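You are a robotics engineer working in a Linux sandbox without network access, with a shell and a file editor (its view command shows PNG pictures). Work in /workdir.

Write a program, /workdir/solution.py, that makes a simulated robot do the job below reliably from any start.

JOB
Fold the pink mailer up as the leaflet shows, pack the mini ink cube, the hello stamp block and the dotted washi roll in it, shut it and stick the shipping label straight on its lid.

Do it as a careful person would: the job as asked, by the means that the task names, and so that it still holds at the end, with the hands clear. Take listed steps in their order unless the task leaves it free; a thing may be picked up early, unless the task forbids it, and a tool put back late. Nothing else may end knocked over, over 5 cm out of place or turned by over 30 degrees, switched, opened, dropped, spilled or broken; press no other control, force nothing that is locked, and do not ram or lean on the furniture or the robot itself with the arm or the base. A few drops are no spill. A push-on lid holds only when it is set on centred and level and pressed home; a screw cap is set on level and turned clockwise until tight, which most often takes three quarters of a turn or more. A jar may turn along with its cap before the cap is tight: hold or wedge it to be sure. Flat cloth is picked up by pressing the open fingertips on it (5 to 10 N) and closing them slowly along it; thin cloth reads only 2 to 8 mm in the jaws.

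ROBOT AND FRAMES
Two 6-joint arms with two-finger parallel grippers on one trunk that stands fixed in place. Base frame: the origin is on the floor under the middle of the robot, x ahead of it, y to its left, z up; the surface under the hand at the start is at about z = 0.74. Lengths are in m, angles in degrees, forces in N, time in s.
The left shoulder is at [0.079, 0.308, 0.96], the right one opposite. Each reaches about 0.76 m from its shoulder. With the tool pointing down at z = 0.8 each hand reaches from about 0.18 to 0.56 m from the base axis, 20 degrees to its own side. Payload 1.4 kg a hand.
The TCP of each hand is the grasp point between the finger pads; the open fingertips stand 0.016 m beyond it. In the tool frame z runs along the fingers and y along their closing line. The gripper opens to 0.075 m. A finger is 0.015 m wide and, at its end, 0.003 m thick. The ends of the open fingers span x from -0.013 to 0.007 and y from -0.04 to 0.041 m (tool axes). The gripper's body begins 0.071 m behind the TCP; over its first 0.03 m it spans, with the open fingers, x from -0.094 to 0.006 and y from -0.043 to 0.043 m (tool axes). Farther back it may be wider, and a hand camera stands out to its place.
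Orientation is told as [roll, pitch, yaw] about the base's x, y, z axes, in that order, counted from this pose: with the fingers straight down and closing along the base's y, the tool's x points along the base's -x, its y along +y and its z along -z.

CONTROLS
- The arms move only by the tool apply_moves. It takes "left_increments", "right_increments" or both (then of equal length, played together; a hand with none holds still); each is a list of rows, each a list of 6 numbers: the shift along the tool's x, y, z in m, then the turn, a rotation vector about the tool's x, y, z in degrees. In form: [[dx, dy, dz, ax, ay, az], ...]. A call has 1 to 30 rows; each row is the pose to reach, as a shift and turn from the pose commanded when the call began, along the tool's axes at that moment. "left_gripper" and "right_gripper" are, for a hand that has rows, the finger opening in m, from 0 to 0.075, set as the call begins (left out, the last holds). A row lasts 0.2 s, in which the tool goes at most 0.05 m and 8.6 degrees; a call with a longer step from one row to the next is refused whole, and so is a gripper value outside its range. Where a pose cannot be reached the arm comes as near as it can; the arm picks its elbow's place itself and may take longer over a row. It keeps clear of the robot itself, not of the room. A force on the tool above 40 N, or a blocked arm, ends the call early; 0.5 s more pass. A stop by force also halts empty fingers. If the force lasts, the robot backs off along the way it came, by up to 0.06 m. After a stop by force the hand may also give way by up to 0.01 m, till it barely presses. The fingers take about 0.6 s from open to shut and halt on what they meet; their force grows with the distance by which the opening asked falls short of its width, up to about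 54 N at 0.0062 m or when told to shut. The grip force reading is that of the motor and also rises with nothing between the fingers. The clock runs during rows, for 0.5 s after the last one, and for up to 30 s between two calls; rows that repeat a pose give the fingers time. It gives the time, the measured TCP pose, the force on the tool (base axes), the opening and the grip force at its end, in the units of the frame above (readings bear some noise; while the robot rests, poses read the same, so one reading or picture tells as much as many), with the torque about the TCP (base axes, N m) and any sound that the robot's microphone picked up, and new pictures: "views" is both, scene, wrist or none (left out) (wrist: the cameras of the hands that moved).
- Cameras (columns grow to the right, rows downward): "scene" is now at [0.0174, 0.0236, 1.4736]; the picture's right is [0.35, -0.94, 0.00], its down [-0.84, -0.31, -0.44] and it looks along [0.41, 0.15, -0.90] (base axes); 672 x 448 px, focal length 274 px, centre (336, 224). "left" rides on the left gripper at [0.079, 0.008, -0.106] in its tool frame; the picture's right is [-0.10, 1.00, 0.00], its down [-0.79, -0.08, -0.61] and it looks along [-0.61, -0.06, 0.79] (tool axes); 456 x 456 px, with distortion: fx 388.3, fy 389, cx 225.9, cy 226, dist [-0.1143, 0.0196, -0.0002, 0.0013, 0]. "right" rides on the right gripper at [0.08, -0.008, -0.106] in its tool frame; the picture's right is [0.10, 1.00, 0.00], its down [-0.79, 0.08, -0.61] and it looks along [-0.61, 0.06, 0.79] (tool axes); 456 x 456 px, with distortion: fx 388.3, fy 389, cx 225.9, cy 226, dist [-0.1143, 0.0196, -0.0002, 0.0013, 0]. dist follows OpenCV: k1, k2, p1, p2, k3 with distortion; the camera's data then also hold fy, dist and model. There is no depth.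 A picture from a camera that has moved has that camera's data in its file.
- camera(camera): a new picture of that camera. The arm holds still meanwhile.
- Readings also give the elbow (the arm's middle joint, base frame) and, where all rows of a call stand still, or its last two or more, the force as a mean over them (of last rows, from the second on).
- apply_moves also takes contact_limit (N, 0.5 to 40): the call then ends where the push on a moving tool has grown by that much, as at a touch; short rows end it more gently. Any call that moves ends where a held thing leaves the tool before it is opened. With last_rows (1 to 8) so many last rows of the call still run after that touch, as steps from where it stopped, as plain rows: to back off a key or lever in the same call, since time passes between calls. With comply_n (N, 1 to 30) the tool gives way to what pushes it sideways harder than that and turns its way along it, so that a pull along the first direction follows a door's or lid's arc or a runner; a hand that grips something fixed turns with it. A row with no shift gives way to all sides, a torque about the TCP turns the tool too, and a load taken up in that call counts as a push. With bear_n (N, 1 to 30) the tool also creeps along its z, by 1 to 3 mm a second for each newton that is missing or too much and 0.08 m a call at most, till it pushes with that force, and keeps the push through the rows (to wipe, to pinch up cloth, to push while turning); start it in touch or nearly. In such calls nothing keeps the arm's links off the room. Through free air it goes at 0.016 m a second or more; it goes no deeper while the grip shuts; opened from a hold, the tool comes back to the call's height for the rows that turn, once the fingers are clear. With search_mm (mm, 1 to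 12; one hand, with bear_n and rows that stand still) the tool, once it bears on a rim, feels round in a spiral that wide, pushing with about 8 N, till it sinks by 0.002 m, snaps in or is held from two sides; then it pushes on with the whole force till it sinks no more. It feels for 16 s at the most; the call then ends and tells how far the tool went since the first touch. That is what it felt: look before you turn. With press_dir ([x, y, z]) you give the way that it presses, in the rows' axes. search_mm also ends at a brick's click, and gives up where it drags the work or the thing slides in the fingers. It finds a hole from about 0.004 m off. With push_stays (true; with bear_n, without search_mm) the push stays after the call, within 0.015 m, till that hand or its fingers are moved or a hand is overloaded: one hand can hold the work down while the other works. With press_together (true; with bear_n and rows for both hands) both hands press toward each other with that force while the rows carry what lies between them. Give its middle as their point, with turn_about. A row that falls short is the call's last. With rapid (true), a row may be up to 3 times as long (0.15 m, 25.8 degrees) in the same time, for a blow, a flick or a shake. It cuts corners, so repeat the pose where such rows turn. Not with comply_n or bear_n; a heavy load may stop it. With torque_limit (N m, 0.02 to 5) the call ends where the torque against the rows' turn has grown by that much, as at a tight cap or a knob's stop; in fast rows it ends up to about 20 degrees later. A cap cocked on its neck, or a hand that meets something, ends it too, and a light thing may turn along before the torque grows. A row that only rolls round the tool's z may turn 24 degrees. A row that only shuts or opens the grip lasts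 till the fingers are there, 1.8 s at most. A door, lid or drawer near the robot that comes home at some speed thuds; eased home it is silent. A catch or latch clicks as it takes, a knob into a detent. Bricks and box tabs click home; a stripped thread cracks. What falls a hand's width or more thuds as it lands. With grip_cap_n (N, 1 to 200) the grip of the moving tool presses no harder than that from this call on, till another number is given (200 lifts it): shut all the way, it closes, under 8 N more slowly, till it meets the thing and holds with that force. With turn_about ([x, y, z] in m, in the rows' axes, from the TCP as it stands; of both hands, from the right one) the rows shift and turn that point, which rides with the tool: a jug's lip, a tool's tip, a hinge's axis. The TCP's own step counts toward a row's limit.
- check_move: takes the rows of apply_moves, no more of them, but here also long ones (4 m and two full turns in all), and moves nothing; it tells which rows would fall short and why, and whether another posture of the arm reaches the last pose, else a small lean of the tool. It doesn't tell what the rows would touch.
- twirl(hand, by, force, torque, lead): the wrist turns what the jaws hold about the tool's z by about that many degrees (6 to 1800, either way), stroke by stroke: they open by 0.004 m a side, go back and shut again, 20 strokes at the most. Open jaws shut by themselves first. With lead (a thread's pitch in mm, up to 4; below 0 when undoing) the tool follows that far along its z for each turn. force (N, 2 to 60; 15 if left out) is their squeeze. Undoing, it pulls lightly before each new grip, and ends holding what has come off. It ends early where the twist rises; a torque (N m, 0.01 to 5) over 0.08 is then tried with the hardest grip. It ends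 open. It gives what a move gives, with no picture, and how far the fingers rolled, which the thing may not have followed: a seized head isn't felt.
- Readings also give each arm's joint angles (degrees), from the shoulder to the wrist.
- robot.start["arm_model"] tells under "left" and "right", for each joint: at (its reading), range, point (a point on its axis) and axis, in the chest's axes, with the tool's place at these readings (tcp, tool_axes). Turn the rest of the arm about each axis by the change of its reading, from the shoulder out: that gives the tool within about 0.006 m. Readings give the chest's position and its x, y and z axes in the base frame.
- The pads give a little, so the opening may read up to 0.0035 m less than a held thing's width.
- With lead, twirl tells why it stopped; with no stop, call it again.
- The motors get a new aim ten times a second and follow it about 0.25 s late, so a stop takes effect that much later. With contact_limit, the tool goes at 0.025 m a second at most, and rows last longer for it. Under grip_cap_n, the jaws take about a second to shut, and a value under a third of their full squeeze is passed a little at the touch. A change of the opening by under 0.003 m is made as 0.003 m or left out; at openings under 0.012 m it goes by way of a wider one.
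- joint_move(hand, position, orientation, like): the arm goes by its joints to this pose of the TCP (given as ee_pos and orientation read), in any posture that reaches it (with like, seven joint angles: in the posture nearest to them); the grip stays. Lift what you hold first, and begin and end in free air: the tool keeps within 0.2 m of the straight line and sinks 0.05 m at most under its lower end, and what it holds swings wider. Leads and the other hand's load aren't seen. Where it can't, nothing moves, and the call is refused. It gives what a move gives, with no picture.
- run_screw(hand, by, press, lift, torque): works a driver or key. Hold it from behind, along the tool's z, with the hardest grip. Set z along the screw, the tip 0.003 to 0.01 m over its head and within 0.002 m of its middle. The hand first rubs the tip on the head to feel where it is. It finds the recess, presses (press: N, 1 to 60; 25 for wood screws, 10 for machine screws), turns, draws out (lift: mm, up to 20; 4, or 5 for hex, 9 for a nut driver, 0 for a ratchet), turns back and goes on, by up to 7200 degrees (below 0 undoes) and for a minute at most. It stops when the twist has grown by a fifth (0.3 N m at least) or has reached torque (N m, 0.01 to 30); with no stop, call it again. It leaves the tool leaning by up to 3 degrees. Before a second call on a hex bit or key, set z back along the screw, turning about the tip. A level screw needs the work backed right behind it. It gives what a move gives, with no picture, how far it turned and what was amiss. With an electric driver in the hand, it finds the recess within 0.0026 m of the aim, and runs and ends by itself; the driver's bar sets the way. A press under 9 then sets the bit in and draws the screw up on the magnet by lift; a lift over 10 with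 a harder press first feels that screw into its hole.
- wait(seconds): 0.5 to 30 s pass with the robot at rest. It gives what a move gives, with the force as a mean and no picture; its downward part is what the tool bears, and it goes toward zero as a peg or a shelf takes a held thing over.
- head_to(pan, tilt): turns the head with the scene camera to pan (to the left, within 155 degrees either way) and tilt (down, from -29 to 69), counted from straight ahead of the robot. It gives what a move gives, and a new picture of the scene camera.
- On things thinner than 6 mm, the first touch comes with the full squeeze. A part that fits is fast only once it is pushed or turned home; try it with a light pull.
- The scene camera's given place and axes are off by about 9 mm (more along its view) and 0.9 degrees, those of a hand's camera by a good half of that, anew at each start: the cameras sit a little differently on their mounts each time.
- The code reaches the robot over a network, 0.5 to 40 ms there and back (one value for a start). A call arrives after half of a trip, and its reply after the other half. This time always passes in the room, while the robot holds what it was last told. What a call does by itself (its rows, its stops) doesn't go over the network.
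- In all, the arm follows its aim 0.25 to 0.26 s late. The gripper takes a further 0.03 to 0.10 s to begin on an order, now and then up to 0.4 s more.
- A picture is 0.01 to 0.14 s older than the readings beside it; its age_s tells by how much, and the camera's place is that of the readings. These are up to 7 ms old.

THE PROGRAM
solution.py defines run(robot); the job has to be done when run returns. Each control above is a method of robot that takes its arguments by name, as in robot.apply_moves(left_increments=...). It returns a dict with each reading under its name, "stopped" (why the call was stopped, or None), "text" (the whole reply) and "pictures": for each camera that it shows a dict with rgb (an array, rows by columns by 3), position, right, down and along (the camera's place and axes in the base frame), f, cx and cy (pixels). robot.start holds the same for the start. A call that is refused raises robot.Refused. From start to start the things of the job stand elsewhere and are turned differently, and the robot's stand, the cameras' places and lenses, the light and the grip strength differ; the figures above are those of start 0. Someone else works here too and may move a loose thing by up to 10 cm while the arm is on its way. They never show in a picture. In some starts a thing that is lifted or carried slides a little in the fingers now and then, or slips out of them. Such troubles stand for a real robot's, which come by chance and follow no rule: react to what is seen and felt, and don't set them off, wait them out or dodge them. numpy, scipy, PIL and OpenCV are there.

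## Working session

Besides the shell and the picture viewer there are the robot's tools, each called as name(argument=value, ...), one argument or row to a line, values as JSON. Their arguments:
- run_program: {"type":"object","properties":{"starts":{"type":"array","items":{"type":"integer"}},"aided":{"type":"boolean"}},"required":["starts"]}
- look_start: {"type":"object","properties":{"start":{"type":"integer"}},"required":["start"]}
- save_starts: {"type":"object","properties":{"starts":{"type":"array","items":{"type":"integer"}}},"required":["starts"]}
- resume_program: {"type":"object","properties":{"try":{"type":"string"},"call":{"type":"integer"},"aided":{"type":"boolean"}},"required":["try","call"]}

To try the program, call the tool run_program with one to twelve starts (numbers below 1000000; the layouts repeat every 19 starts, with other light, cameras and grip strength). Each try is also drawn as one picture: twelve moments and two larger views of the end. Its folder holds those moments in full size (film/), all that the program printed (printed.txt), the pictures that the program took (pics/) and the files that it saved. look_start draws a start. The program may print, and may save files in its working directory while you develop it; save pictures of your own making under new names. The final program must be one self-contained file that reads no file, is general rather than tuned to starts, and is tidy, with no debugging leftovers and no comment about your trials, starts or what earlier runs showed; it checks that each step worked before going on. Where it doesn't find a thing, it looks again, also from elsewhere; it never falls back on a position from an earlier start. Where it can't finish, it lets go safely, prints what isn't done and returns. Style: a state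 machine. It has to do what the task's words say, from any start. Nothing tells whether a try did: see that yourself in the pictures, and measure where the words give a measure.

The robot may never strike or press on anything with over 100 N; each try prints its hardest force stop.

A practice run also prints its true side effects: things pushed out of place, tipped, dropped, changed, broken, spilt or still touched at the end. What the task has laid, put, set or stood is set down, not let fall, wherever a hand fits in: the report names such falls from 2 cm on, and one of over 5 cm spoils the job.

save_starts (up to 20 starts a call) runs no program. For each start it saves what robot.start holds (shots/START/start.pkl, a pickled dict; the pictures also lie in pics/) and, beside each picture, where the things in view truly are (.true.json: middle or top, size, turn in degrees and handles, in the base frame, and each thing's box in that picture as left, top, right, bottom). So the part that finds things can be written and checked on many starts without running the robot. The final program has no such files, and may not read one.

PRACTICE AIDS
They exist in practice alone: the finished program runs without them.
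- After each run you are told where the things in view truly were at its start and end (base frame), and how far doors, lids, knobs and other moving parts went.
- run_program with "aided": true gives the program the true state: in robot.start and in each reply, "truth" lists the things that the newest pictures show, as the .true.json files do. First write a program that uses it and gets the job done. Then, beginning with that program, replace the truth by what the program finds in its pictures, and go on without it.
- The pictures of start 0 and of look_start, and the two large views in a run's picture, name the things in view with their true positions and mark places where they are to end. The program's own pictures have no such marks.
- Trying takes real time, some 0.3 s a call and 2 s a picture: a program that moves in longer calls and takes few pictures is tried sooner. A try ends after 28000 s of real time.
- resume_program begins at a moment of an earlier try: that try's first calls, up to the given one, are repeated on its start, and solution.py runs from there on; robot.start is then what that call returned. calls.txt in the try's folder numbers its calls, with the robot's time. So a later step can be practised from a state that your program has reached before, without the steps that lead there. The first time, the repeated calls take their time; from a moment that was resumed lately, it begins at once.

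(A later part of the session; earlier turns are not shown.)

```bash
cd /workdir && cat src/58_strokes.py
```

```text
# ---------------------------------------------------------------------------------------------
# Holding the mailer still

def hold_floor(hand):
    press_on(hand, "floor", [stance((0, 42, CARD), 90, (35, 90), at=(6, 0, 0))], 56, 24)


def hold_side_wall(hand):
    press_on(hand, "side wall", [stance((-10, 110, CARD), side, (36, side), at=(6, 0, 0)) for side in (100, 90, 110)], 40, 26)


def hold_side_flap(hand):
    press_on(hand, "side flap", [stance((-12, 172, CARD), side, (38, side), at=(6, 0, 0)) for side in range(105, 131, 5)], 30, 18)


def hold_wall_top(hand):
    press_on(hand, "wall top", [stance((10, 79, 56.5), 190, (31, 90))], 0, 17, inward=0.15)


def hold_label(hand):
    spot = (LABEL_PLACE + 26 * EX) * (1, SIDE[hand.name], 1)
    poses = [stance(spot, camera_side, (lean, towards), at=(6, 0, 0))
             for camera_side, lean, towards in lattice((90, 112, 135), (15, 28, 40, 47), (90, 72, 58, 45))]
    press_on(hand, "label", poses, 0, 11)


def press_on(hand, part, poses, gap, force, inward=0.0):
    if hand.holds != part:
        pose = hand.roomiest(poses, gap, force)
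        hand.approach(shifted(pose, 22 * EZ), gap)
        hand.go(shifted(pose, 8 * EZ), speed=40)
        hand.settle()
        hand.holds = part
        for push in (2, force):
            hand.go(pose, speed=20, push=-push * vec(0, inward, 1))
        require(norm(hand.miss() / (24, 24, 11)) < 1, f"the fingers do not stay on the {part}")


def on_front_wall(z):
    return stance((-HALF_DEPTH, 45, z), 90, (42, 90), at=(6, 0, 0))


def hold_front_wall(hand):
    if hand.holds != "pinch":
        hand.approach(on_front_wall(80), 34)
        hand.go(on_front_wall(33))
        hand.settle()
        pinch_wall(hand)


def pinch_wall(hand):
    hand.holds = "pinch"
    hand.pinch(30)
    require(0.5 < hand.gap() < 9, "the front wall is not in the fingers")
    hand.go(hand.here(), push=-14 * EZ)


# ---------------------------------------------------------------------------------------------
# Folding. A crease keeps a good half of its greatest bend, so most are bent well past their place.
# Card that lies flat is first raised by friction, with a fingertip pressed against its edge.

def polar(angle):
    return vec(cos(angle), sin(angle))


def pry_lid(hand, force):
    """Raises the lid and the back wall a little by the tuck flap's side edge."""
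    def pose(angle, out=0, up=0):
        point = (HALF_DEPTH + 163 * cos(angle), 67.4 + out, 163 * sin(angle) + up)
        return stance(point, 180, (max(25, angle), 180), (6, 90), at=(6, 30, 0))

    def push(angle, inward, onward):
        return -onward * sin(angle), -inward, onward * cos(angle)

    hand.approach(pose(0, 8, 20), 60)
    hand.go(pose(0, 7, 1), speed=40)
    hand.go(pose(0, 3), speed=20, push=push(0, 1, -2.5))
    hand.go(pose(0), push=push(0, force, -2.5))
    up, down = range(4, 49, 4), range(44, 19, -4)
    hand.go(*map(pose, up), push=[push(angle, force, 1) for angle in up])
    hand.dwell(1.5)
    hand.go(*map(pose, down), pose(20, 10), push=[push(angle, force * (angle - 20) / 28, 0) for angle in down])
    hand.go(pose(20, 20, 40))


def behind_lid(angle, radius=168, off=0):
    lean, depth, towards, y = between(angle, (8, 56, 9, 117, 52), (22, 56, 9, 130, 38), (35, 56, 8, 128, 38),
                                      (60, 55, 5, 102, 38), (85, 54, 1, 88, 38), (125, 40, 0, 86, 40))
    return stance(on("lid", (HALF_DEPTH + radius, y, -depth - off), back=angle), 180, (lean, towards), at=(6, 0, 0))


def lift_lid(hand, top):
    """Slips the shut fingers under the raised tuck flap and swings the back wall up to an angle.
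    Returns the angle from which they did."""
    start = max(8.0, hand.tracker.angles["back"] - 8)
    hand.approach(shifted(behind_lid(start), vec(0, 84 - behind_lid(start)[1, 3], 6)))
    hand.go(shifted(hand.here(), vec(0, -10, -6)), behind_lid(start))
    angles = np.linspace(start, top, 12)
    hand.stroke(map(behind_lid, angles), [(-0.7 * sin(angle), -0.8, 0.7 * cos(angle)) for angle in angles], 70)
    return start


def swing_lid(hand, top):
    """Bends the back wall to an angle and lets it spring back."""
    start = lift_lid(hand, top)
    hand.go(*map(behind_lid, np.linspace(top, max(start, top / 3), 6)), speed=90)
    hand.by(0, 50, 10)


def bend_back_wall_over(hand, top, force):
    def near_crease(angle):
        return behind_lid(angle, 44, max(0, 140 - angle) / 2)

    lift_lid(hand, 135)
    hand.go(near_crease(135))
    hand.stroke(map(near_crease, (135, 142, top, top)), [(-2.2, 0, 0), (-3.3, 0, -2), *[force * vec(-0.5, 0, -0.65)] * 2], 20)
    hand.dwell(8)
    hand.go(*map(near_crease, range(140, 109, -10)))
    hand.by(16, 0, 0)
    hand.by(0, 110, 0)


def bend_far(hand, pose, push, start, end, way_in):
    """Leads a small panel from one angle to another, harder where it lags, holds it there and lets it spring back."""
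    hand.approach(shifted(pose(start - 20), way_in))
    hand.go(shifted(pose(start - 20), 18 * EY), pose(start - 20))
    angles, extra = np.linspace(start - 10, end, int((end - start) / 10) + 2), np.zeros(3)
    for stage in np.array_split(angles, len(angles) // 4 + 1):
        for part in (stage, stage[-1:], stage[-1:]):
            hand.go(*map(pose, part), push=[push(angle) + extra for angle in part])
            if norm(hand.miss()) < 7.5:
                break
            extra -= np.clip(hand.miss() / 10, -1, 1)
        extra /= 2
    followed = norm(hand.miss()) < 14
    hand.dwell(8)
    hand.go(*map(pose, range(140, 9, -10)), shifted(pose(0), way_in), speed=80)
    require(followed, "the card did not follow the finger")


def tuck_back_ear(hand, end):
    back = hand.tracker.angles["back"]

    def pose(ear):
        lean, towards, height, sag = between(
            ear, (0, 42, 83, 10, 0), (22, 48, 84, 10, 0), (45, 50, 85, 12, 0), (68, 55, 90, 17, 0), (85, 60, 102, 22, 0),
            (92, 54, 135, 27, 0), (105, 45, 155, 27, 0), (130, 45, 164, 26, 6), (160, 45, 173, 25, 8))
        point = on("left back ear", (HALF_DEPTH + height, EAR_HINGE + 38, -6), back=back - sag, left_back_ear=ear)
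        return stance(point, 170, (lean, towards))

    bend_far(hand, pose, lambda ear: (*(-1.2 * polar(ear)), 0), hand.angle("back ear") - 12, end, (0, 35, 30))


def tuck_front_ear(hand, end):
    def pose(ear):
        camera_side, lean, towards, height = between(
            ear, (-20, 98, 36, 108, 12), (60, 106, 42, 110, 12), (85, 108, 43, 104, 14), (120, 94, 46, 90, 16),
            (160, 88, 50, 76, 20))
        point = (-HALF_DEPTH - height, EAR_HINGE + 38, -3 - 4 * abs(sin(ear)))
        return stance(on("left front ear", point, front=89, left_front_ear=ear), camera_side, (lean, towards))

    bend_far(hand, pose, lambda ear: (*(1.2 * polar(-ear)), 0), hand.angle("front ear") - 2, end, (0, 25, 40))


def fold_wing(hand):
    def pose(wing):
        lean, towards = between(wing, (0, 52, 82), (50, 56, 84), (90, 58, 105), (120, 58, 135), (160, 58, 165))
        sway = np.interp(wing, (0, 20, 50, 90, 160), (0, 12, 10, 0, -5.5))  # of the lid, which gives way
        point = on("left wing", (LID_HINGE + 47, WING_HINGE + 37, -6), back=90, lid=sway, left_wing=wing)
        return stance(point, 170, (lean, towards))

    def push(wing):
        return *(-np.interp(wing, (0, 15, 60, 90), (0, 2.7, 2.7, 2.2)) * polar(wing)), 0

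    bend_far(hand, pose, push, hand.angle("wing") - 5, 160, (-5, 40, 10))


def at_flat_ear(angle, radius=47, up=0, tilt=-2):
    return stance((-72, EAR_HINGE + radius * cos(angle), radius * sin(angle) + up), 180, (tilt, 90), at=(0, -1.8, 0))


def pry_front_ear(hand, force):
    hand.approach(at_flat_ear(0, 56, 30))
    hand.go(at_flat_ear(0, 55, 10))
    hand.go(at_flat_ear(0, 54, 1), speed=40)
    hand.go(at_flat_ear(0, 50), speed=20, push=(0, -1, -2.5))
    hand.go(at_flat_ear(0), push=(0, -force, -2.5))
    angles = range(10, 71, 10)
    pushes = [(0, *(0.5 * polar(a + 90) - np.interp(a, (30, 70), (force, 2)) * polar(a))) for a in angles]
    hand.stroke(map(at_flat_ear, angles), pushes, 42)
    hand.go(at_flat_ear(60, 60), at_flat_ear(30, 62))


def stand_front_ear(hand):
    hand.go(*(at_flat_ear(*spot, tilt=15) for spot in ((5, 52), (5, 42), (25, 34))),
            *(at_flat_ear(angle, 32, tilt=10) for angle in range(45, 151, 15)), push=(0, -0.5, 0))
    hand.dwell(8)
    hand.go(*(at_flat_ear(angle, 32, tilt=10) for angle in range(135, 59, -15)))
    hand.by(0, 5, 35)


def lift_front_wall(hand):
    """Bends the front wall up, using its standing ear as a handle."""
    def pose(front, up=0):
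        point = on("left front ear", (-82, 120, CARD / 2), front=front, left_front_ear=90)
        return stance(point + up * EZ, 180, (front / 4, 0), at=(0, 0, -6))

    start = hand.tracker.angles["front"]
    hand.approach(pose(start, 30), 34)
    hand.go(pose(start))
    hand.settle()
    hand.holds = "pinch"
    for force in (4, 3, 5, 2, 4):  # the ear has to swivel between the pads, and a light grip comes out unevenly
        if hand.gap() < 10:
            hand.body.grip(hand.name, 16)
        hand.pinch(force)
        if 4.5 < hand.body.reply[hand.name + "_grasp_force"] < 11:
            break
    angles = np.linspace(start + 3, 92, 18)
    hand.stroke(map(pose, angles), [5 * vec(sin(angle + 42), 0, cos(angle + 42)) for angle in angles], 30)
    hand.dwell(3)
    hand.stroke(map(pose, (82, 72, 62)), np.zeros((3, 3)), 40)
    hand.let_go()


def raise_front_wall(hand):
    """Pushes the half raised front wall upright with one finger and takes hold of it."""
    def pose(front):
        x, y, z = on("front", (-104.3, 45, 0), front=front)
        return stance((x, y, max(z - 20, 6)), 90, (42, 90), at=(6, -28, 0))

    angles = np.linspace(hand.tracker.angles["front"], 90, 8)
    hand.approach(shifted(pose(angles[0]), vec(-9, 0, 45)), 56)
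    hand.go(shifted(pose(angles[0]), vec(-9, 0, 0)))
    hand.stroke(map(pose, angles), [(3, 0, 2 * cos(angle)) for angle in angles], 40)
    hand.go(shifted(on_front_wall(22), vec(16, 0, 9)), gap=32, push=(2, 0, 0), speed=25)
    hand.go(shifted(on_front_wall(22), vec(4, 0, 8)), gap=10, speed=25)
    hand.go(on_front_wall(22), speed=30)
    pinch_wall(hand)


def on_side_flap(outer, top, inner, reach):
    """y and z of a point on the back of the side flap's last panel."""
    return (vec(HALF_WIDTH, CARD / 2) + WALL * polar(outer) + (INNER_HINGE - TOP_HINGE) * polar(outer + top)
            + reach * polar(outer + top + inner) + 1.8 * polar(outer + top + inner - 90))


def at_side_flap(spot, tilt=-2, gap=0):
    """The fingertip that is nearer the middle at (y, z)."""
    lean = np.interp(spot[0], (120, 165), (22, 0))
    return stance((-28, *spot), 180, (lean, 180), (tilt, 90), at=(6, -gap / 2 - 1, 0))


def curl_side_flap(hand, force):
    """Raises the side flap's end, after easing its creases out of the way they lay."""
    def seat(push):
        hand.go(at_side_flap((202, 4)), at_side_flap((200, 1)), speed=50)
        hand.go(at_side_flap((196, 0.5)), speed=20, push=(0, -1, -2.5))
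        hand.go(at_side_flap((195, 0.5)), push=(0, -push, -2.5))

    def pose(angle, radius=57):
        return at_side_flap(vec(138, 0.3) + radius * polar(angle))

    hand.approach(at_side_flap((204, 40)))
    hand.go(at_side_flap((204, 10)))
    seat(force - 1)
    hand.go(pose(13), speed=20, push=(0, 1 - force, 0))
    hand.go(*[pose(13, 58)] * 5, pose(13, 64), push=[(0, -push, 0) for push in (2, 1.3, 0.8, 0.4, 0, 0)])
    seat(force)
    angles = range(5, 76, 5)
    pushes = [(0, *(0.5 * polar(min(a, 42) + 90) - np.interp(a, (30, 60, 75), (force + 1, 4, 2.5)) * polar(min(a, 42))))
              for a in angles]
    hand.stroke(map(pose, angles), pushes)
    hand.go(at_side_flap((175, 45)), at_side_flap((202, 40)))


def raise_side_wall(hand):
    """Stands the outer wall up and brings the rest of the flap over its top."""
    hand.travel(at_side_flap((202, 40)))
    hand.go(at_side_flap((200, 12), 6))
    for gap, stages in ((0, ((0, 30, 5), (0, 38, 8), (3, 42, 10), (10, 48, 11), (20, 50, 11), (30, 50, 11), (40, 52, 11))),
                        (16, ((50, 54, 12),)), (33, ((60, 58, 12),)), (50, ((68, 62, 13),)), (62, ((72, 67, 13), (75, 70, 13)))):
        poses, pushes = [], []
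        for outer, top, inner in stages:
            tilt, slope = np.interp(outer, (0, 10, 40, 75), (6, 10, 10, 32)), outer + top + inner
            tip, edge = on_side_flap(outer, top, inner, 31), on_side_flap(outer, top, inner, 52)
            poses.append(at_side_flap(tip if slope > 101 - tilt else edge - 21 * polar(101 - tilt), tilt, gap))
            lever = (tip if slope > 91 else edge) - (HALF_WIDTH, CARD / 2)
            pushes.append((0, *force_for(lever, lever - WALL * polar(outer), (80, 65))))
        hand.stroke(poses, pushes, 45, gap=gap)


def force_for(first_lever, second_lever, moments):
    """The force in a plane that has given moments about two creases."""
    return np.linalg.solve([(-lever[1], lever[0]) for lever in (first_lever, second_lever)], moments)


def roll_side_wall(hand):
    """The outer finger stands the outer wall right up, and only then the inner one leads the rest down over the ears."""
    hand.body.clicked = False
    for top, inner, gap, reach, tilt, *push in (
            (68, 12, 45, 32, 28, -1.5, -0.5), (76, 16, 44, 31, 20, -0.7, -2), (80, 35, 39, 31, 10, 0, -3),
            (85, 52, 34, 33, 1, 0.5, -3), (90, 62, 30, 36, -2, 0.5, -2), (90, 70, 25, 37, -3, 0.5, -1),
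            (90, 84, 15, 37, 0, 0.5, 1.5)):
        pose, lag = at_side_flap(on_side_flap(89, top, inner, reach), tilt, gap), 3 + inner / 18
        for _ in range(3):
            hand.go(pose, push=(0, *push), gap=gap, grip_cap_n=35, jolts=1)
            if hand.miss()[2] < lag:
                break
            hand.go(pose, push=(0, push[0] + 2.5, push[1]), jolts=1)  # frees the outer pad, which clings to the wall
        require((hand.miss()[1:] < (12, lag + 7)).all(), "the inner wall does not go down")


def click_side_wall(hand):
    """Squeezes the doubled wall, which brings its tab over the slot, and cants the fingers, which drags it down."""
    def pose(tilt, depth):
        gap = 9 + depth * abs(sin(tilt))
        return at_side_flap((75, 55 - depth * cos(tilt) + gap * sin(tilt)), tilt, gap)

    hand.holds = "pinch"
    for depth, force in ((36, 9), (39, 14), (42, 5)):
        if not hand.body.clicked:
            for _ in range(3):
                hand.go(pose(1, depth), gap=16, push=(0, 1, 2), jolts=1)
                hand.pinch(35, jolts=1)
                if hand.gap() < 10.5:
                    break
            hand.go(*(pose(tilt, depth) for tilt in range(0, -12, -1)), push=(0, 0.5, -6), gap=0, grip_cap_n=force, jolts=1)
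    hand.let_go()
    hand.by(0, 0, 20)


def press_side_wall(hand):
    press_on(hand, "wall top", [stance((-5, 82, 57), 90, (7, 90), at=(6, 0, 0))], 24, 22)
    hand.let_go()


def fold_tuck_flap(hand):
    def pose(flap, out=0):
        bent = folded(np.eye(4), {"back": 90, "lid": -flap / 5.5, "flap": flap})["flap"]
        upright = folded(np.eye(4), {"back": 90})["flap"]
        return bent @ inverse(upright) @ stance((HALF_DEPTH, 46 + out, 168), 90, (50, 90), at=(6, 0, 0))

    start = max(0.0, hand.tracker.angles["flap"])
    hand.approach(pose(start, 55), 40)
    hand.go(pose(start))
    hand.settle()
    hand.holds = "pinch"
    hand.pinch(25)
    hand.go(*map(pose, np.linspace(start, 83, 17)))
    hand.dwell(6)
    hand.go(*map(pose, range(80, 44, -5)))
    hand.go(hand.here(), gap=36)
    hand.holds = None
    hand.go(pose(45, 55))
    hand.body.arms[hand.name].in_step = False


def over_lid(point, lean, finger):
    return stance(point, 90, (28, 90), (lean, 180), at=(6, finger, 0))


def on_lid(lid):
    return over_lid(on("lid", (LID_HINGE + 67, 0, 0), back=90, lid=lid), 15, 26)


def open_lid(hand):
    """Swings a half shut lid back by its tuck flap."""
    def pose(lid):
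        return stance(on("flap", (FLAP_HINGE + 16, 42, 24), back=90, lid=lid, flap=45), 180, (56, 95), at=(6, 0, 0))

    angles = np.linspace(hand.tracker.angles["lid"] + 3, -22, 10)
    hand.approach(shifted(pose(angles[0]), 55 * EY))
    hand.go(*map(pose, angles), pose(0), pose(25))
    hand.by(0, 55, 0)


def steer_lid(hand, softness):
    """Brings the lid down with the fingers apart: one tip bends the flap in behind the front wall, then the other
    bears on the lid. At first the lid gives way to the push on the flap, the more the softer its crease has become."""
    hinge, start = on("back", (LID_HINGE, 0, CARD / 2), back=90), hand.tracker.angles["lid"]

    def stage(lid, gap, flap, reach, *moments):
        point, crease = (on("flap", (FLAP_HINGE + x, 0, 0), back=90, lid=lid, flap=flap) for x in (reach, 0))
        return (over_lid(point, np.interp(lid, (20, 60), (22, 38)), -gap / 2),
                np.insert(force_for((point - hinge)[::2], (point - crease)[::2], moments), 1, 0))

    poses, pushes = zip(*(stage(start + softness * give, 44, *rest) for give, *rest in (
        (0, 46, 35, 0, 0), (7, 55, 36, 50, 24), (11, 65, 36, 80, 45), (12, 78, 35, 90, 70), (12, 92, 34, 90, 100))))
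    hand.approach(shifted(poses[0], vec(0, 90, 25)), 44)
    hand.go(shifted(poses[0], vec(4, 0, 14)))
    hand.settle()
    hand.stroke(poses, pushes, 35)
    extra = np.zeros(2)
    for lid, gap, *rest in ((15, 44, 104, 33, 110, 105), (26, 40, 110, 32, 140, 100), (37, 36, 113, 32, 170, 100),
                            (47, 36, 114, 32, 180, 100), (56, 36, 114, 31, 190, 100), (63, 36, 114, 31, 190, 100),
                            (73, 36, 109, 31, 200, 95)):
        pose, push = stage(max(lid, start + 12 * softness), gap, *rest)
        goal = (place(pose, (6, -gap / 2, 0)) - hinge) * (1, 0, 1)
        ways = np.array([unit(goal), cross(EY, unit(goal))])
        for _ in range(4):
            hand.stroke([pose, pose], [push - extra @ ways] * 2, 35, gap=gap, grip_cap_n=5)
            tip = goal + hand.miss() * (1, 0, 1)
            lags = vec(norm(tip) - norm(goal), ways[1] @ tip / 2)
            extra = np.clip(extra + 0.25 * lags, -0.5, (2.5, 1.5))
            if lags.max() < 2.5:
                break
        require(lags.max() < 6, "the lid does not come down with its flap bent in")
    hand.go(on_lid(76) @ frame((0, 8, 0)), push=-3 * EZ)


def press_lid(hand):
    hand.go(on_lid(76), gap=52, push=-3 * EZ)
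    hand.stroke(map(on_lid, (83, 90, 90)), -np.outer((4, 4, 7), EZ), 25)
    require(hand.miss()[2] < 14, "the lid does not go down")
    hand.stroke([on_lid(90)] * 2, -np.outer((10, 14), EZ))
    hand.dwell(5)
    hand.go(hand.here())
    hand.by(0, 0, 40)
```

```bash
cd /workdir && cat src/50_motion.py src/30_vision.py
```

```text
# ---------------------------------------------------------------------------------------------
# Moving the arms

JOINT_DRAG = vec(0.28, 0.68, 0.54, 0.36, 0.48, 0.38)  # degrees by which friction holds a joint back
JOINT_GIVE = np.degrees(1 / vec(80, 80, 80, 10, 10, 10))  # degrees per N m
ROW_TIME = 0.2


def in_steps(paths, shift, twist):
    """Splits the legs of equally long paths alike, so that no step is longer than given."""
    steps = {hand: [] for hand in paths}
    for leg in range(len(next(iter(paths.values()))) - 1):
        spans = np.array([apart(poses[leg], poses[leg + 1]) for poses in paths.values()])
        count = max(1, int(np.ceil((spans / (shift, twist)).max() - 0.05)))
        for hand, poses in paths.items():
            steps[hand] += [blend(poses[leg], poses[leg + 1], (k + 1) / count) for k in range(count)]
    return steps


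def shortfall(reply):
    for length, angle in re.findall(r"short by ([\d.]+) m and ([\d.]+) degrees", reply["text"]):
        if float(length) > 0.008 or float(angle) > 6:
            return "out of reach"
    return None


def tip_levers(hand, q):
    chain = Chain(hand, q)
    return chain.levers(chain.pose[:3, 3]) / 1000


def give_for(hand, q, push):
    """How far the joints are told to go beyond q for the sake of a push."""
    return tip_levers(hand, q) @ push * (JOINT_GIVE + JOINT_FLEX)


class Arm:
    """What one arm has been told."""

    def __init__(self, hand, reply):
        self.hand = hand
        self.goal = read_joints(reply, hand)
        self.command = read_pose(reply, hand)
        self.heading = np.zeros(6)
        self.trim = np.zeros(6)
        self.push = np.zeros(3)
        self.in_step = False

    def give(self):
        return give_for(self.hand, self.goal, self.push)


class Body:
    """Moves the fingertips along true paths, allowing for the arms' errors, friction and give."""

    def __init__(self, robot, tracker):
        self.robot, self.tracker, self.reply = robot, tracker, robot.start
        self.arms = {hand: Arm(hand, self.reply) for hand in HANDS}
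        self.clicked = False

    # -- readings

    def note(self, reply):
        self.reply = reply
        self.clicked |= "click" in str(reply.get("heard"))

    def chain(self, hand, q):
        return true_chain(hand, q, self.tracker.errors(hand), self.arms[hand].heading[0])

    def torques(self, hand):
        arm = self.arms[hand]
        return (arm.goal + arm.give() - read_joints(self.reply, hand)) / JOINT_GIVE

    def force(self, hand):
        """What the fingertips exert, told from how far the soft joints are held back."""
        levers = tip_levers(hand, self.arms[hand].goal)
        return np.linalg.solve(levers.T * JOINT_GIVE @ levers, levers.T * JOINT_GIVE @ self.torques(hand))

    def joints(self, hand):
        return read_joints(self.reply, hand) - JOINT_FLEX * self.torques(hand)

    def pose(self, hand):
        """Where the hand is."""
        return self.chain(hand, self.joints(hand)).pose

    def goal(self, hand):
        """Where the hand was last sent."""
        return true_chain(hand, self.arms[hand].goal, self.tracker.errors(hand)).pose

    def gap(self, hand):
        return 1000 * self.reply[hand + "_finger_gap"]

    def view(self, name):
        picture = self.robot.camera(camera=name)["pictures"][name]
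        view = View(name, picture, {hand: self.joints(hand) for hand in HANDS},
                    {hand: self.arms[hand].heading[0] for hand in HANDS}, {hand: self.gap(hand) for hand in HANDS})
        self.tracker.aim(view)
        return view

    def joints_for(self, hand, pose):
        """The joint readings at which the hand truly has a pose, and their room to the limits.
        Where the wrist would be just past a limit, it stays inside and the hand leans a little instead."""
        asked, errors = pose, self.tracker.errors(hand)
        for _ in range(3):
            q, room = solve_arm(hand, asked)
            asked = Chain(hand, q).pose @ inverse(true_chain(hand, q, errors).pose) @ pose
        q, room = solve_arm(hand, asked)
        wrist = np.clip(q[3:], *(JOINT_RANGE[3:] + (3, -3)).T)
        if not 0 < np.abs(wrist - q[3:]).max() < 24:
            return q, room
        q[3:] = wrist
        for _ in range(5):
            chain = true_chain(hand, q, errors)
            levers = np.radians(chain.levers(chain.pose[:3, 3])[:3])
            q[:3] += levers @ np.linalg.solve(levers.T @ levers + 0.1 * np.eye(3), (pose - chain.pose)[:3, 3])
        return solve_arm(hand, Chain(hand, q).pose)

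    # -- commands

    def command_for(self, hand, q, push):
        """The pose to ask for, so that the joints come to q and the fingertips exert push."""
        arm = self.arms[hand]
        heading = np.clip(arm.heading + (q - arm.goal) / 0.06, -1, 1)
        arm.trim *= (1 - np.abs(heading - arm.heading) / 2) * np.exp(-np.abs(q - arm.goal) / 3)
        arm.goal, arm.heading, arm.push = q, heading, push
        lead = JOINT_DRAG * heading + arm.trim + arm.give()
        lead[0] += JOINT_PLAY[0] * heading[0]
        return Chain(hand, q + lead).pose

    def send(self, commands, grips=None, jolts=0, **options):
        """Plays lists of commanded poses, one a row. Card that slides in the fingers only interrupts them, and so do
        the given number of jolts to the resting hand, as from card that snaps into place."""
        to_tcp = frame(-TIP_BEYOND_TCP * EZ)
        excuses = 6 * ["left the tool"] + jolts * [f"({hand} hand): the force" for hand in HANDS if hand not in commands]
        while len(next(iter(commands.values()))):
            commands = in_steps({hand: [self.arms[hand].command] + poses for hand, poses in commands.items()}, 46, 8)
            arguments = dict(options)
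            for hand, poses in commands.items():
                back = inverse(self.arms[hand].command @ to_tcp)
                steps = [back @ pose @ to_tcp for pose in poses[:30]]
                arguments[hand + "_increments"] = [[*(step[:3, 3] / 1000).tolist(), *rotvec_of(step[:3, :3]).tolist()]
                                                   for step in steps]
                if hand in (grips or {}):
                    arguments[hand + "_gripper"] = float(np.clip(grips[hand], 0, OPEN)) / 1000
            try:
                self.note(self.robot.apply_moves(**arguments))
                problem = self.reply["stopped"] or shortfall(self.reply)
            except self.robot.Refused as refusal:
                problem = str(refusal)
            excuse = problem and next((words for words in excuses if words in problem), None)
            if excuse:
                excuses.remove(excuse)
                done = int(re.search(r"row (\d+)", problem + " row 1").group(1)) - 1
                for hand, arm in self.arms.items():
                    commands.setdefault(hand, [arm.command] * len(poses))
                    arm.command = read_pose(self.reply, hand)
            elif problem:
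                for hand in HANDS if self.reply["stopped"] else commands:
                    self.arms[hand] = Arm(hand, self.reply)
                raise Trouble(f"a move was cut short ({problem})")
            else:
                done = 30
                for hand, poses in commands.items():
                    self.arms[hand].command = poses[:30][-1]
            commands = {hand: poses[done:] for hand, poses in commands.items()}

    def play(self, joint_paths, pushes=None, grips=None, **options):
        """Plays joint paths together; a hand's push changes evenly to its new value."""
        count = max(len(path) for path in joint_paths.values())
        commands = {}
        for hand, path in joint_paths.items():
            path = list(path) + [path[-1]] * (count - len(path))
            push = np.asarray((pushes or {}).get(hand, np.zeros(3)), float)
            if push.ndim == 1:
                old = self.arms[hand].push
                push = [old + (push - old) * min(1.0, (k + 1) / min(count, 2)) for k in range(count)]
            commands[hand] = [self.command_for(hand, q, push[min(k, len(push) - 1)]) for k, q in enumerate(path)]
        self.send(commands, grips, **options)

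    def follow(self, paths, speed=60.0, pushes=None, grips=None, **options):
        """Leads the hands straight through their lists of poses, in step with each other."""
        legs = max(len(path) for path in paths.values())
        stops = {hand: [self.goal(hand)] + list(path) + [path[-1]] * (legs - len(path)) for hand, path in paths.items()}
        joint_paths = {hand: [] for hand in paths}
        for hand, poses in in_steps(stops, speed * ROW_TIME, min(6.0, speed / 8)).items():
            for pose in poses:
                q, room = self.joints_for(hand, pose)
                if room < 1:
                    raise Trouble(f"the {hand} hand cannot reach {pose[:3, 3].round()}")
                joint_paths[hand].append(q)
        self.play(joint_paths, pushes, grips, **options)

    def move(self, hand, *poses, speed=60.0, push=(0, 0, 0), gap=None, **options):
        self.follow({hand: poses}, speed, {hand: push}, None if gap is None else {hand: gap}, **options)

    def grip(self, hand, gap, **options):
        """Sets the fingers' opening and waits for them."""
        self.send({hand: [self.arms[hand].command] * 2}, {hand: gap}, **options)

    def settle(self, *hands, within=0.7, tries=3):
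        """Trims the command until the free hands are where they were sent."""
        for _ in range(tries):
            astray = [hand for hand in hands if apart(self.pose(hand), self.goal(hand))[0] > within]
            for hand in astray:
                arm = self.arms[hand]
                miss = arm.goal - read_joints(self.reply, hand)
                miss[0] += JOINT_PLAY[0] * arm.heading[0]
                turned_back = (miss * arm.heading < 0) & (np.abs(miss) > 0.08)
                arm.trim = np.where(turned_back, 0, arm.trim + miss)
                arm.heading = np.where(turned_back, np.sign(miss), arm.heading)
            if astray:
                self.play({hand: [self.arms[hand].goal] for hand in astray})

    def get_in_step(self, hand):
        """Makes the commanded pose known again by naming it outright. Needs free air."""
        pose = read_pose(self.reply, hand)
        position = (place(pose, -TIP_BEYOND_TCP * EZ) + MAT_HEIGHT * EZ) / 1000
        try:
            self.note(self.robot.joint_move(hand=hand, position=position.tolist(), like=self.reply[hand + "_joint angles"],
                                            orientation=list(self.reply[hand + "_orientation"])))
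        except self.robot.Refused:
            return
        self.arms[hand] = Arm(hand, self.reply)
        self.arms[hand].command, self.arms[hand].in_step = pose, True

    def swing(self, targets, grips=None, speed=130.0):
        """Takes free hands to poses by turning their joints evenly."""
        ends, count = {}, 1
        for hand, pose in targets.items():
            if not self.arms[hand].in_step:
                self.get_in_step(hand)
            ends[hand], room = self.joints_for(hand, pose)
            if room < 1:
                raise Trouble(f"the {hand} hand cannot reach {pose[:3, 3].round()}")
            poses = [Chain(hand, q).pose for q in np.linspace(self.arms[hand].goal, ends[hand], 9)]
            spans = np.array([apart(a, b) for a, b in zip(poses, poses[1:])])
            count = max(count, int(np.ceil(8 * (spans / (speed * ROW_TIME, 6.5)).max())))
        shares = np.r_[np.arange(1, count), count - 0.4, count - 0.1, count] / count
        self.play({hand: self.arms[hand].goal + np.outer(shares, q - self.arms[hand].goal) for hand, q in ends.items()},
                  grips=grips)


# ---------------------------------------------------------------------------------------------
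# The robot's own shape, as convex lumps

CAMERA_MOUNT = {
    "left": frame((78.92, 7.38, -121.79), turn((-28.412, -31.349, 91.751))),
    "right": frame((80.97, -7.25, -122.88), turn((-30.532, -27.698, 81.105))),
}
FINGER_LUMPS = (  # x, z and thickness
    ((6, 0, 1.8), (-6, 0, 1.8), (7, -25, 6), (-30, -25, 7)),
    ((7, -25, 6), (-30, -25, 7), (8, -62, 21), (-55, -50, 18), (8, -80, 21), (-55, -80, 24)),
    ((-55, -50, 18), (-55, -80, 24), (-92, -66, 29), (-92, -80, 29)),
)
BASE_PLATE = ((-75, 152), (-425, 425), (55, 146))


def drum(a, b, radius):
    u = unit(cross(b - a, vec(0.37, 0.59, 0.71)))
    angles = np.arange(0, 360, 36)
    ring = radius * (np.outer(cos(angles), u) + np.outer(sin(angles), cross(unit(b - a), u)))
    return np.vstack([a + ring, b + ring])


def hand_lumps(hand, pose, gap):
    eye = CAMERA_MOUNT[hand][:3, 3] + (2, 0, -8)
    lumps = [[(x, s * (gap / 2 + y), z) for x, z, thick in lump for y in (0, thick)]
             for lump in FINGER_LUMPS for s in (1, -1)]
    lumps += [lattice((-94, 8), (-gap / 2 - 29, gap / 2 + 29), (-74, -88)), lattice((-94, 8), (-44, 44), (-76, -102)),
              drum(vec(-44, 0, -100), vec(-44, 0, -215), 31), lattice((-92, -70), (-16, 16), (-100, -122)),
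              eye + lattice((-15, 15), (-12, 12), (-15, 15)), drum(eye, vec(-20, 0, -130), 5)]
    return [place(pose, lump) for lump in lumps]


def arm_drums(hand, chain):
    """Ends and radius of the arm's motors and tubes."""
    p, across = chain.points, chain.axes[2]
    outward = SIDE[hand] * chain.axes[4]
    knuckle = p[2] + 60 * turn(-(90 - FOREARM_BEND) * across) @ chain.ways[2]
    return [(p[4] + 30 * outward, p[4] + 102 * outward, 33), (p[3] + 10 * outward, p[4] + 10 * outward, 42),
            (p[3] - 45 * across, p[3] + 45 * across, 36), (knuckle, p[3], 40),
            (knuckle - 52 * across, knuckle + 52 * across, 42), (p[2] - 52 * across, p[2] + 52 * across, 42),
            (p[1], p[2], 48)]


def arm_lumps(hand, chain, gap):
    return hand_lumps(hand, chain.pose, gap) + [drum(*part) for part in arm_drums(hand, chain)]


def skin(lumps, step):
    """Points spread over the faces of convex lumps."""
    clouds = []
    for lump in lumps:
        count = int(norm(np.ptp(lump, axis=0)) / step) + 1
        shares = lattice(range(count + 1), range(count + 1)) / count
        shares = np.c_[shares, 1 - shares.sum(axis=1)]
        clouds.append((shares[shares[:, 2] > -1e-9] @ lump[ConvexHull(lump).simplices]).reshape(-1, 3))
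    points = np.vstack(clouds)
    return points[np.unique((points / (0.7 * step)).round(), axis=0, return_index=True)[1]]


@functools.cache
def hand_shape(hand, gap):
    """The planes that bound the hand's lumps, where each lump's planes begin, and the lumps' corners."""
    lumps = hand_lumps(hand, np.eye(4), gap)
    planes = [np.unique(ConvexHull(lump).equations.round(5), axis=0) for lump in lumps]
    return np.vstack(planes), np.cumsum([0] + [len(part) for part in planes[:-1]]), np.vstack(lumps)


def clearance(hand, chain, gap, points):
    """About how far the hand and the forearm are from the nearest of the points, up to 30 mm."""
    planes, firsts, _ = hand_shape(hand, round(gap))
    points = points[norm(points - chain.points[4]) < 260]
    local = place(inverse(chain.pose), points)
    local = local[(np.abs(local - (0, 0, -105)) < (130, 100, 140)).all(axis=1)]
    gaps = np.maximum.reduceat(local @ planes[:, :3].T + planes[:, 3], firsts, axis=1)
    least = gaps.min(initial=30)
    for a, b, radius in arm_drums(hand, chain)[:4]:
        along = (points - a) @ unit(b - a)
        beside = norm(points - a - np.outer(along, unit(b - a))) - radius
        least = np.maximum(np.maximum(-along, along - norm(b - a)), beside).min(initial=least)
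    return least


# ---------------------------------------------------------------------------------------------
# Pictures

TINTS = {  # hue, how far it may be off, least saturation
    "green": (146, 26, 0.18), "pink": (352, 20, 0.12), "teal": (179, 13, 0.42), "tan": (42, 17, 0.16),
    "purple": (274, 26, 0.18),
}


class View:
    """One picture, its lens, and the robot's state when it was taken."""

    def __init__(self, name, picture, joints, swings, gaps):
        self.name, self.rgb = name, np.asarray(picture["rgb"])
        self.joints, self.swings, self.gaps = joints, swings, gaps
        self.focal = vec(picture["f"], picture.get("fy", picture["f"]))
        self.centre = vec(picture["cx"], picture["cy"])
        self.dist = np.asarray(picture.get("dist", np.zeros(5)), float)
        self.given = frame(to_world(picture["position"]), np.array([picture[k] for k in ("right", "down", "along")]).T)
        self.pose = self.given

    def project(self, points):
        """Pixels of world points; those behind or far beside the camera land well outside the picture."""
        local = (np.asarray(points, float) - self.pose[:3, 3]) @ self.pose[:3, :3]
        flat = local[..., :2] / np.maximum(local[..., 2:], 1.0)
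        k1, k2, p1, p2, _ = self.dist
        r2 = np.minimum((flat ** 2).sum(axis=-1, keepdims=True), 2.0)
        skew = 2 * np.clip(flat @ vec(p2, p1), -0.01, 0.01)[..., None]
        return self.centre + self.focal * (flat * (1 + k1 * r2 + k2 * r2 ** 2 + skew) + r2 * vec(p2, p1))

    def rays(self, pixels):
        flat = ((np.asarray(pixels, float) - self.centre) / self.focal).reshape(-1, 1, 2)
        flat = cv2.undistortPoints(flat, np.eye(3), self.dist)[:, 0]
        return np.c_[flat, np.ones(len(flat))] @ self.pose[:3, :3].T

    def on_level(self, pixels, height):
        rays, eye = self.rays(pixels), self.pose[:3, 3]
        return eye + rays * ((height - eye[2]) / np.minimum(rays[:, 2:], -1e-3))

    def inside(self, pixels, margin=0):
        return ((pixels >= margin) & (pixels < vec(*self.rgb.shape[1::-1]) - 1 - margin)).all(axis=-1)

    def colours(self, blur):
        return cv2.GaussianBlur(self.rgb.astype(np.float32), (0, 0), blur)

    def tinted(self, name):
        """1 where the picture shows the named colour, else 0."""
        hue, richness, value = cv2.split(cv2.cvtColor(self.colours(0.7), cv2.COLOR_RGB2HSV))
        if name in TINTS:
            middle, spread, least = TINTS[name]
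            return np.float32((np.abs(wrap(hue - middle)) < spread) & (richness > least) & (value > 35))
        mat = self.tinted("green") > 0
        level = np.median(value[mat]) if mat.any() else 110
        return np.float32((richness < 0.12) & (value > 1.3 * level) if name == "white" else (value < level) & ~mat)

    def read(self, image, points):
        """An image's values at world points; 0 outside the picture."""
        pixels = self.project(points)
        return sample(image, pixels) * self.inside(pixels)

    def mask_of(self, lumps, grow):
        mask = np.zeros(self.rgb.shape[:2], np.uint8)
        for lump in lumps:
            ahead = (lump - self.pose[:3, 3]) @ self.pose[:3, 2] > 15
            if ahead.sum() >= 3:
                cv2.fillConvexPoly(mask, cv2.convexHull(self.project(lump[ahead]).round().astype(np.int32)), 1)
        return cv2.dilate(mask, np.ones((2 * grow + 1, 2 * grow + 1), np.uint8))


def sample(image, pixels, order=1):
    return map_coordinates(image, [pixels[..., 1], pixels[..., 0]], order=order, mode="nearest")


def redness(colours):
    """Above zero on the pink card, near zero on grey things, below zero on the green mat."""
    return (colours[..., 0] - colours[..., 1]) / (colours[..., 0] + colours[..., 1] + 20)


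def find_fingertips(views):
    """Pixels of the two open fingertips' corners, from pictures of which two or more have a bright background."""
    view = views[0]
    bright = np.sort([v.colours(0.6).max(axis=2) for v in views], axis=0)[-2]
    to_camera = view.pose @ inverse(CAMERA_MOUNT[view.name])
    across, along = np.meshgrid(np.arange(20, 60, 0.1), np.arange(-22, 18, 0.1))
    pixels = []
    for s in (1, -1):
        grid = view.project(place(to_camera, np.stack([np.full_like(across, 6), s * across, along], axis=-1)))
        patch = sample(bright, grid)
        level = (np.percentile(patch[:60], 8) + np.percentile(patch[100:], 60)) / 2
        _, labels = cv2.connectedComponents((patch < level).astype(np.uint8))
        if not labels[0].any():
            return None
        finger = labels == np.bincount(labels[0][labels[0] > 0]).argmax()
        end = np.flatnonzero(finger.sum(axis=1) > 4).max()
        if not 35 < end < len(patch) - 5 or finger[end - 30].sum() > 75:
            return None
        pixels.append(grid[end, np.flatnonzero(finger[end - 30]).max() - 15])
    return np.array(pixels)
```

```bash
cd /workdir && cat src/40_tracker.py | sed -n 1,140p; cat dev/rf.py dev/rfall.py; cat dev/dry.py | head -90
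```

```text
# ---------------------------------------------------------------------------------------------
# One estimate of the arms' errors, the cameras' mounts and the mailer's pose and folds

ARM_AT = {"left": 0, "right": 29}  # 17 kinematic errors, 6 of the camera's mount, 6 of momentary slack
SCENE_AT, BOX_AT, CREASE_AT = 58, 64, 70
ARM_SPREAD = [6, 5, 4, 0.4, 0.5, 0.5, 0.4, 0.4, 0.5, 2, 2, 2.5] + [0.55] * 5 + [5] * 3 + [0.4] * 3
SLACK = vec(0.06, 0.05, 0.03, 0.08, 0.05, 0.05)
FINGERTIP_CORNERS = np.array([(6, 39.0, -1.1), (6, -39.0, -1.1)])


class Edges:
    """Points on the mailer's rim with the places where one picture shows them."""

    def __init__(self, view, panel, local, normal, target, found, expected):
        self.view, self.expected = view, (found | expected).sum()
        self.panel, self.local, self.normal, self.target = panel[found], local[found], normal[found], target[found]
        self.miss = np.zeros(found.sum())


class Tracker:
    NAMES = np.array(list(PANELS))
    MOVED_BY = np.array([[crease in lineage(name) for crease in CREASES] for name in PANELS])

    def __init__(self):
        spread = (ARM_SPREAD + list(SLACK)) * 2 + [6, 6, 10, 0.8, 0.8, 0.8] + [0.01] * (6 + len(CREASES))
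        self.state = np.zeros(len(spread))
        self.cover = np.diag(np.square(spread))
        for at in ARM_AT.values():
            self.state[at + 4] = -1.0
        self.edges, self.locked = [], set()

    # -- what is known

    @property
    def box(self):
        x = self.state[BOX_AT:BOX_AT + 6]
        return frame(x[:3], turn((x[3], x[4], 0)) @ turn(x[5] * EZ))

    @property
    def angles(self):
        return dict(zip(CREASES, self.state[CREASE_AT:]))

    def panels(self):
        return folded(self.box, self.angles)

    def errors(self, hand):
        return self.state[ARM_AT[hand]:ARM_AT[hand] + 17]

    def chain(self, hand, view):
        slack = self.state[ARM_AT[hand] + 23:ARM_AT[hand] + 29]
        return true_chain(hand, view.joints[hand] + slack, self.errors(hand), view.swings[hand])

    def aim(self, view):
        """Gives the view its true pose; returns the camera's motion per unit of each unknown."""
        spin, slide = np.zeros((2, len(self.state), 3))

        def turns(index, axes, points):
            spin[index:index + len(axes)] = np.radians(axes)
            slide[index:index + len(axes)] = np.cross(points, np.radians(axes))

        if view.name == "scene":
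            at, mount = SCENE_AT, view.given
        else:
            at, chain = ARM_AT[view.name], self.chain(view.name, view)
            slide[at:at + 3], slide[at + 12:at + 17] = np.eye(3), chain.ways
            turns(at + 3, np.eye(3), chain.points[0])
            turns(at + 6, chain.axes, chain.points)
            turns(at + 23, chain.axes, chain.points)
            at, mount = at + 17, chain.pose @ CAMERA_MOUNT[view.name]
        view.pose = mount @ frame(self.state[at:at + 3], turn(self.state[at + 3:at + 6]))
        slide[at:at + 3] = mount[:3, :3].T
        turns(at + 3, mount[:3, :3].T, view.pose[:3, 3])
        return spin, slide

    def robot_mask(self, view):
        lumps = [lump for hand in HANDS for lump in arm_lumps(hand, self.chain(hand, view), view.gaps[hand])]
        return view.mask_of(lumps + [lattice(*BASE_PLATE)], 2 if view.name == "scene" else 5)

    # -- what may have changed

    def reset(self, index, value, spread):
        self.state[index] = value
        self.cover[index, :] = self.cover[:, index] = 0
        self.cover[index, index] = np.square(spread)

    def put_box(self, x, y, yaw, shift, twist):
        self.reset(BOX_AT + np.arange(6), (x, y, 0, 0, 0, yaw), (shift, shift, 0.01, 0.01, 0.01, twist))

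    def loosen(self, shift, twist):
        index = np.arange(BOX_AT, len(self.state))
        bends = [0 if crease in self.locked else 3 if abs(angle) > 5 else 0.5 for crease, angle in self.angles.items()]
        self.cover[index, index] += np.square([shift, shift, 0, 0, 0, twist, *bends])

    def lock(self, angles):
        self.locked |= set(angles)
        for crease, angle in angles.items():
            self.expect(crease, angle, 0.6)

    def expect(self, crease, angle=None, spread=10.0):
        index = CREASE_AT + CREASES.index(crease)
        self.reset(index, self.state[index] if angle is None else angle, spread)

    # -- what the pictures add

    def evidence(self, view, tint="pink"):
        """1 where the picture shows the colour, else 0 where the robot may be in the way, else -1."""
        tinted = view.tinted(tint)
        return tinted - (1 - tinted) * (1 - self.robot_mask(view))

    def misfit(self, view):
        """The share of the mailer in sight that the picture does not show where it is believed to be."""
        seen = view.read(cv2.dilate(self.evidence(view), np.ones((3, 3))), card_points(self.panels()))
        return (seen < -0.5).sum() / max((np.abs(seen) > 0.5).sum(), 1)

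    def find_box(self, view, guess, reach, twist):
        """Searches widely for where the mailer, folded as it is, covers the most pink."""
        points, image = card_points(folded(np.eye(4), self.angles))[::7], np.minimum(self.evidence(view), 0.5)
        for shift, angle, blur in ((16, 10, 3), (5, 3, 1.2), (1.5, 1, 0.8)):
            soft = cv2.GaussianBlur(image, (0, 0), blur)
            guess = best_plan(lambda plans: view.read(soft, spread_out(points, plans)).sum(axis=1),
                              guess, reach, shift, twist, angle)
            reach, twist = shift, angle
        self.put_box(*guess, 5, 3)

    def find_angle(self, views, crease):
        """Searches all of a crease's range for where its panels account best for the pictures' pink and edges."""
        moved = [name for name in PANELS if crease in lineage(name)]
        still = {name: pose for name, pose in self.panels().items() if name not in moved}
        outlines = [place(pose, np.insert(PANELS[name].outline, 2, 1, axis=1)) for name, pose in still.items()]
        angles = np.arange(-14.0, 95.0, 2.0)
        trials = [folded(self.box, {**self.angles, crease: angle}) for angle in angles]
        score = -np.abs(angles - self.angles[crease]) / 400
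        for view in views:
            evidence, light = self.evidence(view), np.log(view.colours(1.0)[..., 1] + 10)
            unexplained = np.minimum(evidence, 1.0 - view.mask_of(outlines, 1))
            score += view.read(unexplained, np.array([card_points(poses, moved) for poses in trials])).mean(axis=1)
            if crease == "lid":  # the walls' rims look the same as a shut lid's
                continue
            rim, eye = RIMS[crease], view.pose[:3, 3]
            for index, poses in enumerate(trials):
# rf.py RUN... : redo the saved finds, print those that differ from the log's truth
from mv import *
class Fk: tracker=None
cnt=0
for r in sys.argv[1:]:
  for d in glob.glob('/workdir/runs/%03d_*'%int(r)):
    L=open(d+'/log.txt').read()
    for f in sorted(glob.glob(d+'/f0*.pkl')):
        D=pickle.load(open(f,'rb')); v=unplain(D['view']); R=Room(Fk); t=D['thing']; n=int(f.split('/')[-1][1:5]); th=[x for x in (R.label,*R.items) if x.tint==t][0]
        if 'self' in D: th.__dict__.update(D['self'])
        ok=th.find(v,*D['a']); m=re.search(rf'\[{n}\] find {t}.*array\(\[(.*)\]\), (\S+),',L); cnt+=1
        if m: T=vec(*map(float,m[1].split(',')[:2]),float(m[2]))
        e=plan_of(th.pose)-T if ok and m else None
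        if e is not None: e[2]=wrap(e[2],th.symmetry)*(th.symmetry>20)
        if ok!=bool(m) or e is not None and np.abs(e).max()>5 and n>5: print(d[14:],n,t,v.name,ok,e)
print(cnt,'finds')
"""rfall.py PATTERN tint : refinds things in saved views; prints differences from the log"""
import sys,pickle,glob,re
from mv import *
class Fk: tracker=None
R=Room(Fk); n=bad=0
for d in sorted(glob.glob('/workdir/runs/'+sys.argv[1])):
    L=open(d+'/log.txt').read()
    for f in sorted(glob.glob(d+'/f0*'+sys.argv[2]+'.pkl')):
        D=pickle.load(open(f,'rb')); v=unplain(D['view']); th=object.__new__(Thing); th.__dict__.update(D['self']); c=int(re.search(r'/f(\d+)',f).group(1))
        line=re.findall(r'\[%d\] find %s . (.*)'%(c,th.tint),L)[-1]; ok=th.find(v,*D['a']); n+=1
        old=None if line.startswith('NOT') else vec(*map(float,line[1:line.index(']')].split()))
        if ok!=(old is not None) or ok and norm(plan_of(th.pose)[:2]-old[:2])>1.5: print(d[-12:],c,v.name,th.tint,ok and plan_of(th.pose),'was',line[:90])
print(n)
"""dry.py LAYOUT.. : the program on ideal arms and ideal sight; reports tight reach / clearance"""
import lib; from lib import *; from lay import LAY
lib._print=lambda *a,**k:OUT.append('!! '+' '.join(map(str,a))); OUT=[]; LOW=[]; REC=[]
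import builtins,os
def reply_for(qs,gaps):
    r={'stopped':None,'time':0}
    for h,q in qs.items():
        P=Chain(h,q).pose; r[h+'_ee_pos']=(place(P,-16*EZ)+749*EZ)/1000; r[h+'_orientation']=Rotation.from_matrix(P[:3,:3]@DOWN).as_euler('xyz',degrees=True)
        r[h+'_joint angles']=np.insert(q,2,0); r[h+'_finger_gap']=gaps[h]/1000
    return r
class Fake:
    Refused=KeyError
    def __init__(s): s.q={h:solve_arm(h,stance((270,330*SIDE[h],200),180))[0] for h in HANDS}; s.g={h:75 for h in HANDS}; s.start=reply_for(s.q,s.g)
    def __getattr__(s,n): return lambda **k:reply_for(s.q,s.g)
def dry(lay,dpose=(0,0,0)):
    F=Fake(); job=Job(F); room=job.room; tr=job.tracker; L=LAY[lay]; W={}; OUT.clear()
    lab=lying(*L['shipping label']); room.mat=lying(*L['green project mat']) if 'green project mat' in L else lab@frame((-17,315,0)); room.label.pose=lab
    for t in room.items: x,y,a=L[THINGS[t.tint]]; t.pose=lying(x,y,a-90)
    room.furnish(); tr.put_box(*L['pink mailer'],1,1)
    fx=room.fixed; m=place(inverse(room.mat),fx); plate=(fx[:,0]<153)&(fx[:,2]>54)&(np.abs(fx[:,1])<426); parts={'plate':fx[plate],'leaf':fx[(m[:,0]>232)&~plate],'feeder':fx[(m[:,0]<=232)&~plate]}
    Body.view=lambda s,n:None; Body.settle=lambda *a,**k:None; Body.get_in_step=lambda *a:None; Room.sees=lambda r,t,v:not(t is r.label and F.g[job.worker.name]<5)
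    def look(s,hands=HANDS,bent=None):
        for c,a in (bent or {}).items(): tr.expect(c,a)
        return [None]*3
    Room.look=look
    def note(k,v,lim):
        key=f'{job.state}/{names()} {k}'
        if v<min(lim,W.get(key,99)): W[key]=v
    def names():
        f=sys._getframe(); o=[]
        while f:
            if f.f_globals is lib.__dict__: o.append(f.f_code.co_name)
            f=f.f_back
        o=o[::-1]; return o[2]+('>' if 'travel' in o else '')
    def play(s,paths,pushes=None,grips=None,**o):
        F.g.update(grips or {})
        for h,p in paths.items():
            ot=OTHER[h]; P=dict(parts,hh=skin(arm_lumps(ot,s.chain(ot,F.q[ot]),F.g[ot])[:-3],16)); qs=list(p)[::-2]
            if job.state not in('make_room','pack'):
                P['item']=np.vstack([t.points() for t in room.items])
                if job.state not in('square_up','take_label'):
                    for q in qs: c=place(inverse(tr.box)@s.chain(h,q).pose,hand_shape(h,round(F.g[h]))[2]); LOW.extend(c[c[:,2]<24])
            if '>' not in names() and job.state not in('make_room','square_up','take_label') and names()not in('pick','put_aside'): REC.append((job.state+'/'+names(),h,[inverse(tr.box)@s.chain(h,q).pose for q in list(p)[::-4]],F.g[h]))
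            for k,pts in P.items():
                for q in qs:
                    ch=s.chain(h,q); low=place(ch.pose,hand_shape(h,round(F.g[h]))[2][16:])[:,2].min(); ch.pose[2,3]+=500; ch.points[:,2]+=500
                    note(h[0]+'-'+k,clearance(h,ch,F.g[h],pts+500*EZ),12 if k=='plate' else 5); note(h[0]+'-mat',low,5)
            for q in qs: note(h[0]+'-room',solve_arm(h,Chain(h,q).pose)[1],3.1)
            pu=np.atleast_2d((pushes or {}).get(h,np.zeros(3))).astype(float)
            for i in range(len(p)-1,-1,-2):
                if norm(pu[min(i,len(pu)-1)])<2.5: continue
                ch=Chain(h,p[i]+give_for(h,p[i],pu[min(i,len(pu)-1)])); note(h[0]+'-CMDplate',clearance(h,ch,F.g[h],parts['plate']),14); note(h[0]+'-CMDhh',clearance(h,ch,F.g[h],P['hh']),4)
            F.q[h]=s.arms[h].goal=p[-1]
        s.reply=reply_for(F.q,F.g)
    Body.play=play
    def grip(s,h,gap,**k):
        s.clicked=True; f=sys._getframe(1).f_locals; F.g[h]=gap or (2*f['item'].half[1] if 'item' in f else 2); s.reply=reply_for(F.q,F.g)
    Body.grip=grip
    job.state='make_room'; t0=time.time(); last=plan_of(tr.box); ip=[t.pose for t in room.items]
    while job.state and not job.failures and job.state not in os.environ.get('UNTIL','finish').split(','):
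        st_=job.state; job.step()
        if norm(plan_of(tr.box)-last)>1: last=plan_of(tr.box); OUT.append(f'drag{last.round()}')
        for i,t in enumerate(room.items):
            if t.pose is not ip[i] and not is_packed(t,tr.box): ip[i]=t.pose; OUT.append(f'{t.tint}{plan_of(t.pose).round()}')
        if job.state=='stand_ear' and any(dpose): tr.put_box(*(plan_of(tr.box)+dpose),1,1)
    builtins.print(lay,re.sub(r'\. *|(?<=\[) +',' ',' '.join(OUT)).replace('!! The mailer is folded, packed, shut and labelled ','OK'),'|',', '.join(f'{k} {v:.0f}' for k,v in W.items()),'%.0fs'%(time.time()-t0),flush=True)
    return job
if __name__=='__main__':
    for a in sys.argv[1:]: v=list(map(int,a.split(','))); dry(v[0],v[1:] or (0,0,0))
    if os.environ.get('ZONE'):
        c=np.array(LOW); builtins.print([(x,int(np.abs(c[(c[:,0]>=x)&(c[:,0]<x+30),1]).max(initial=0))) for x in range(-180,330,30)])
```

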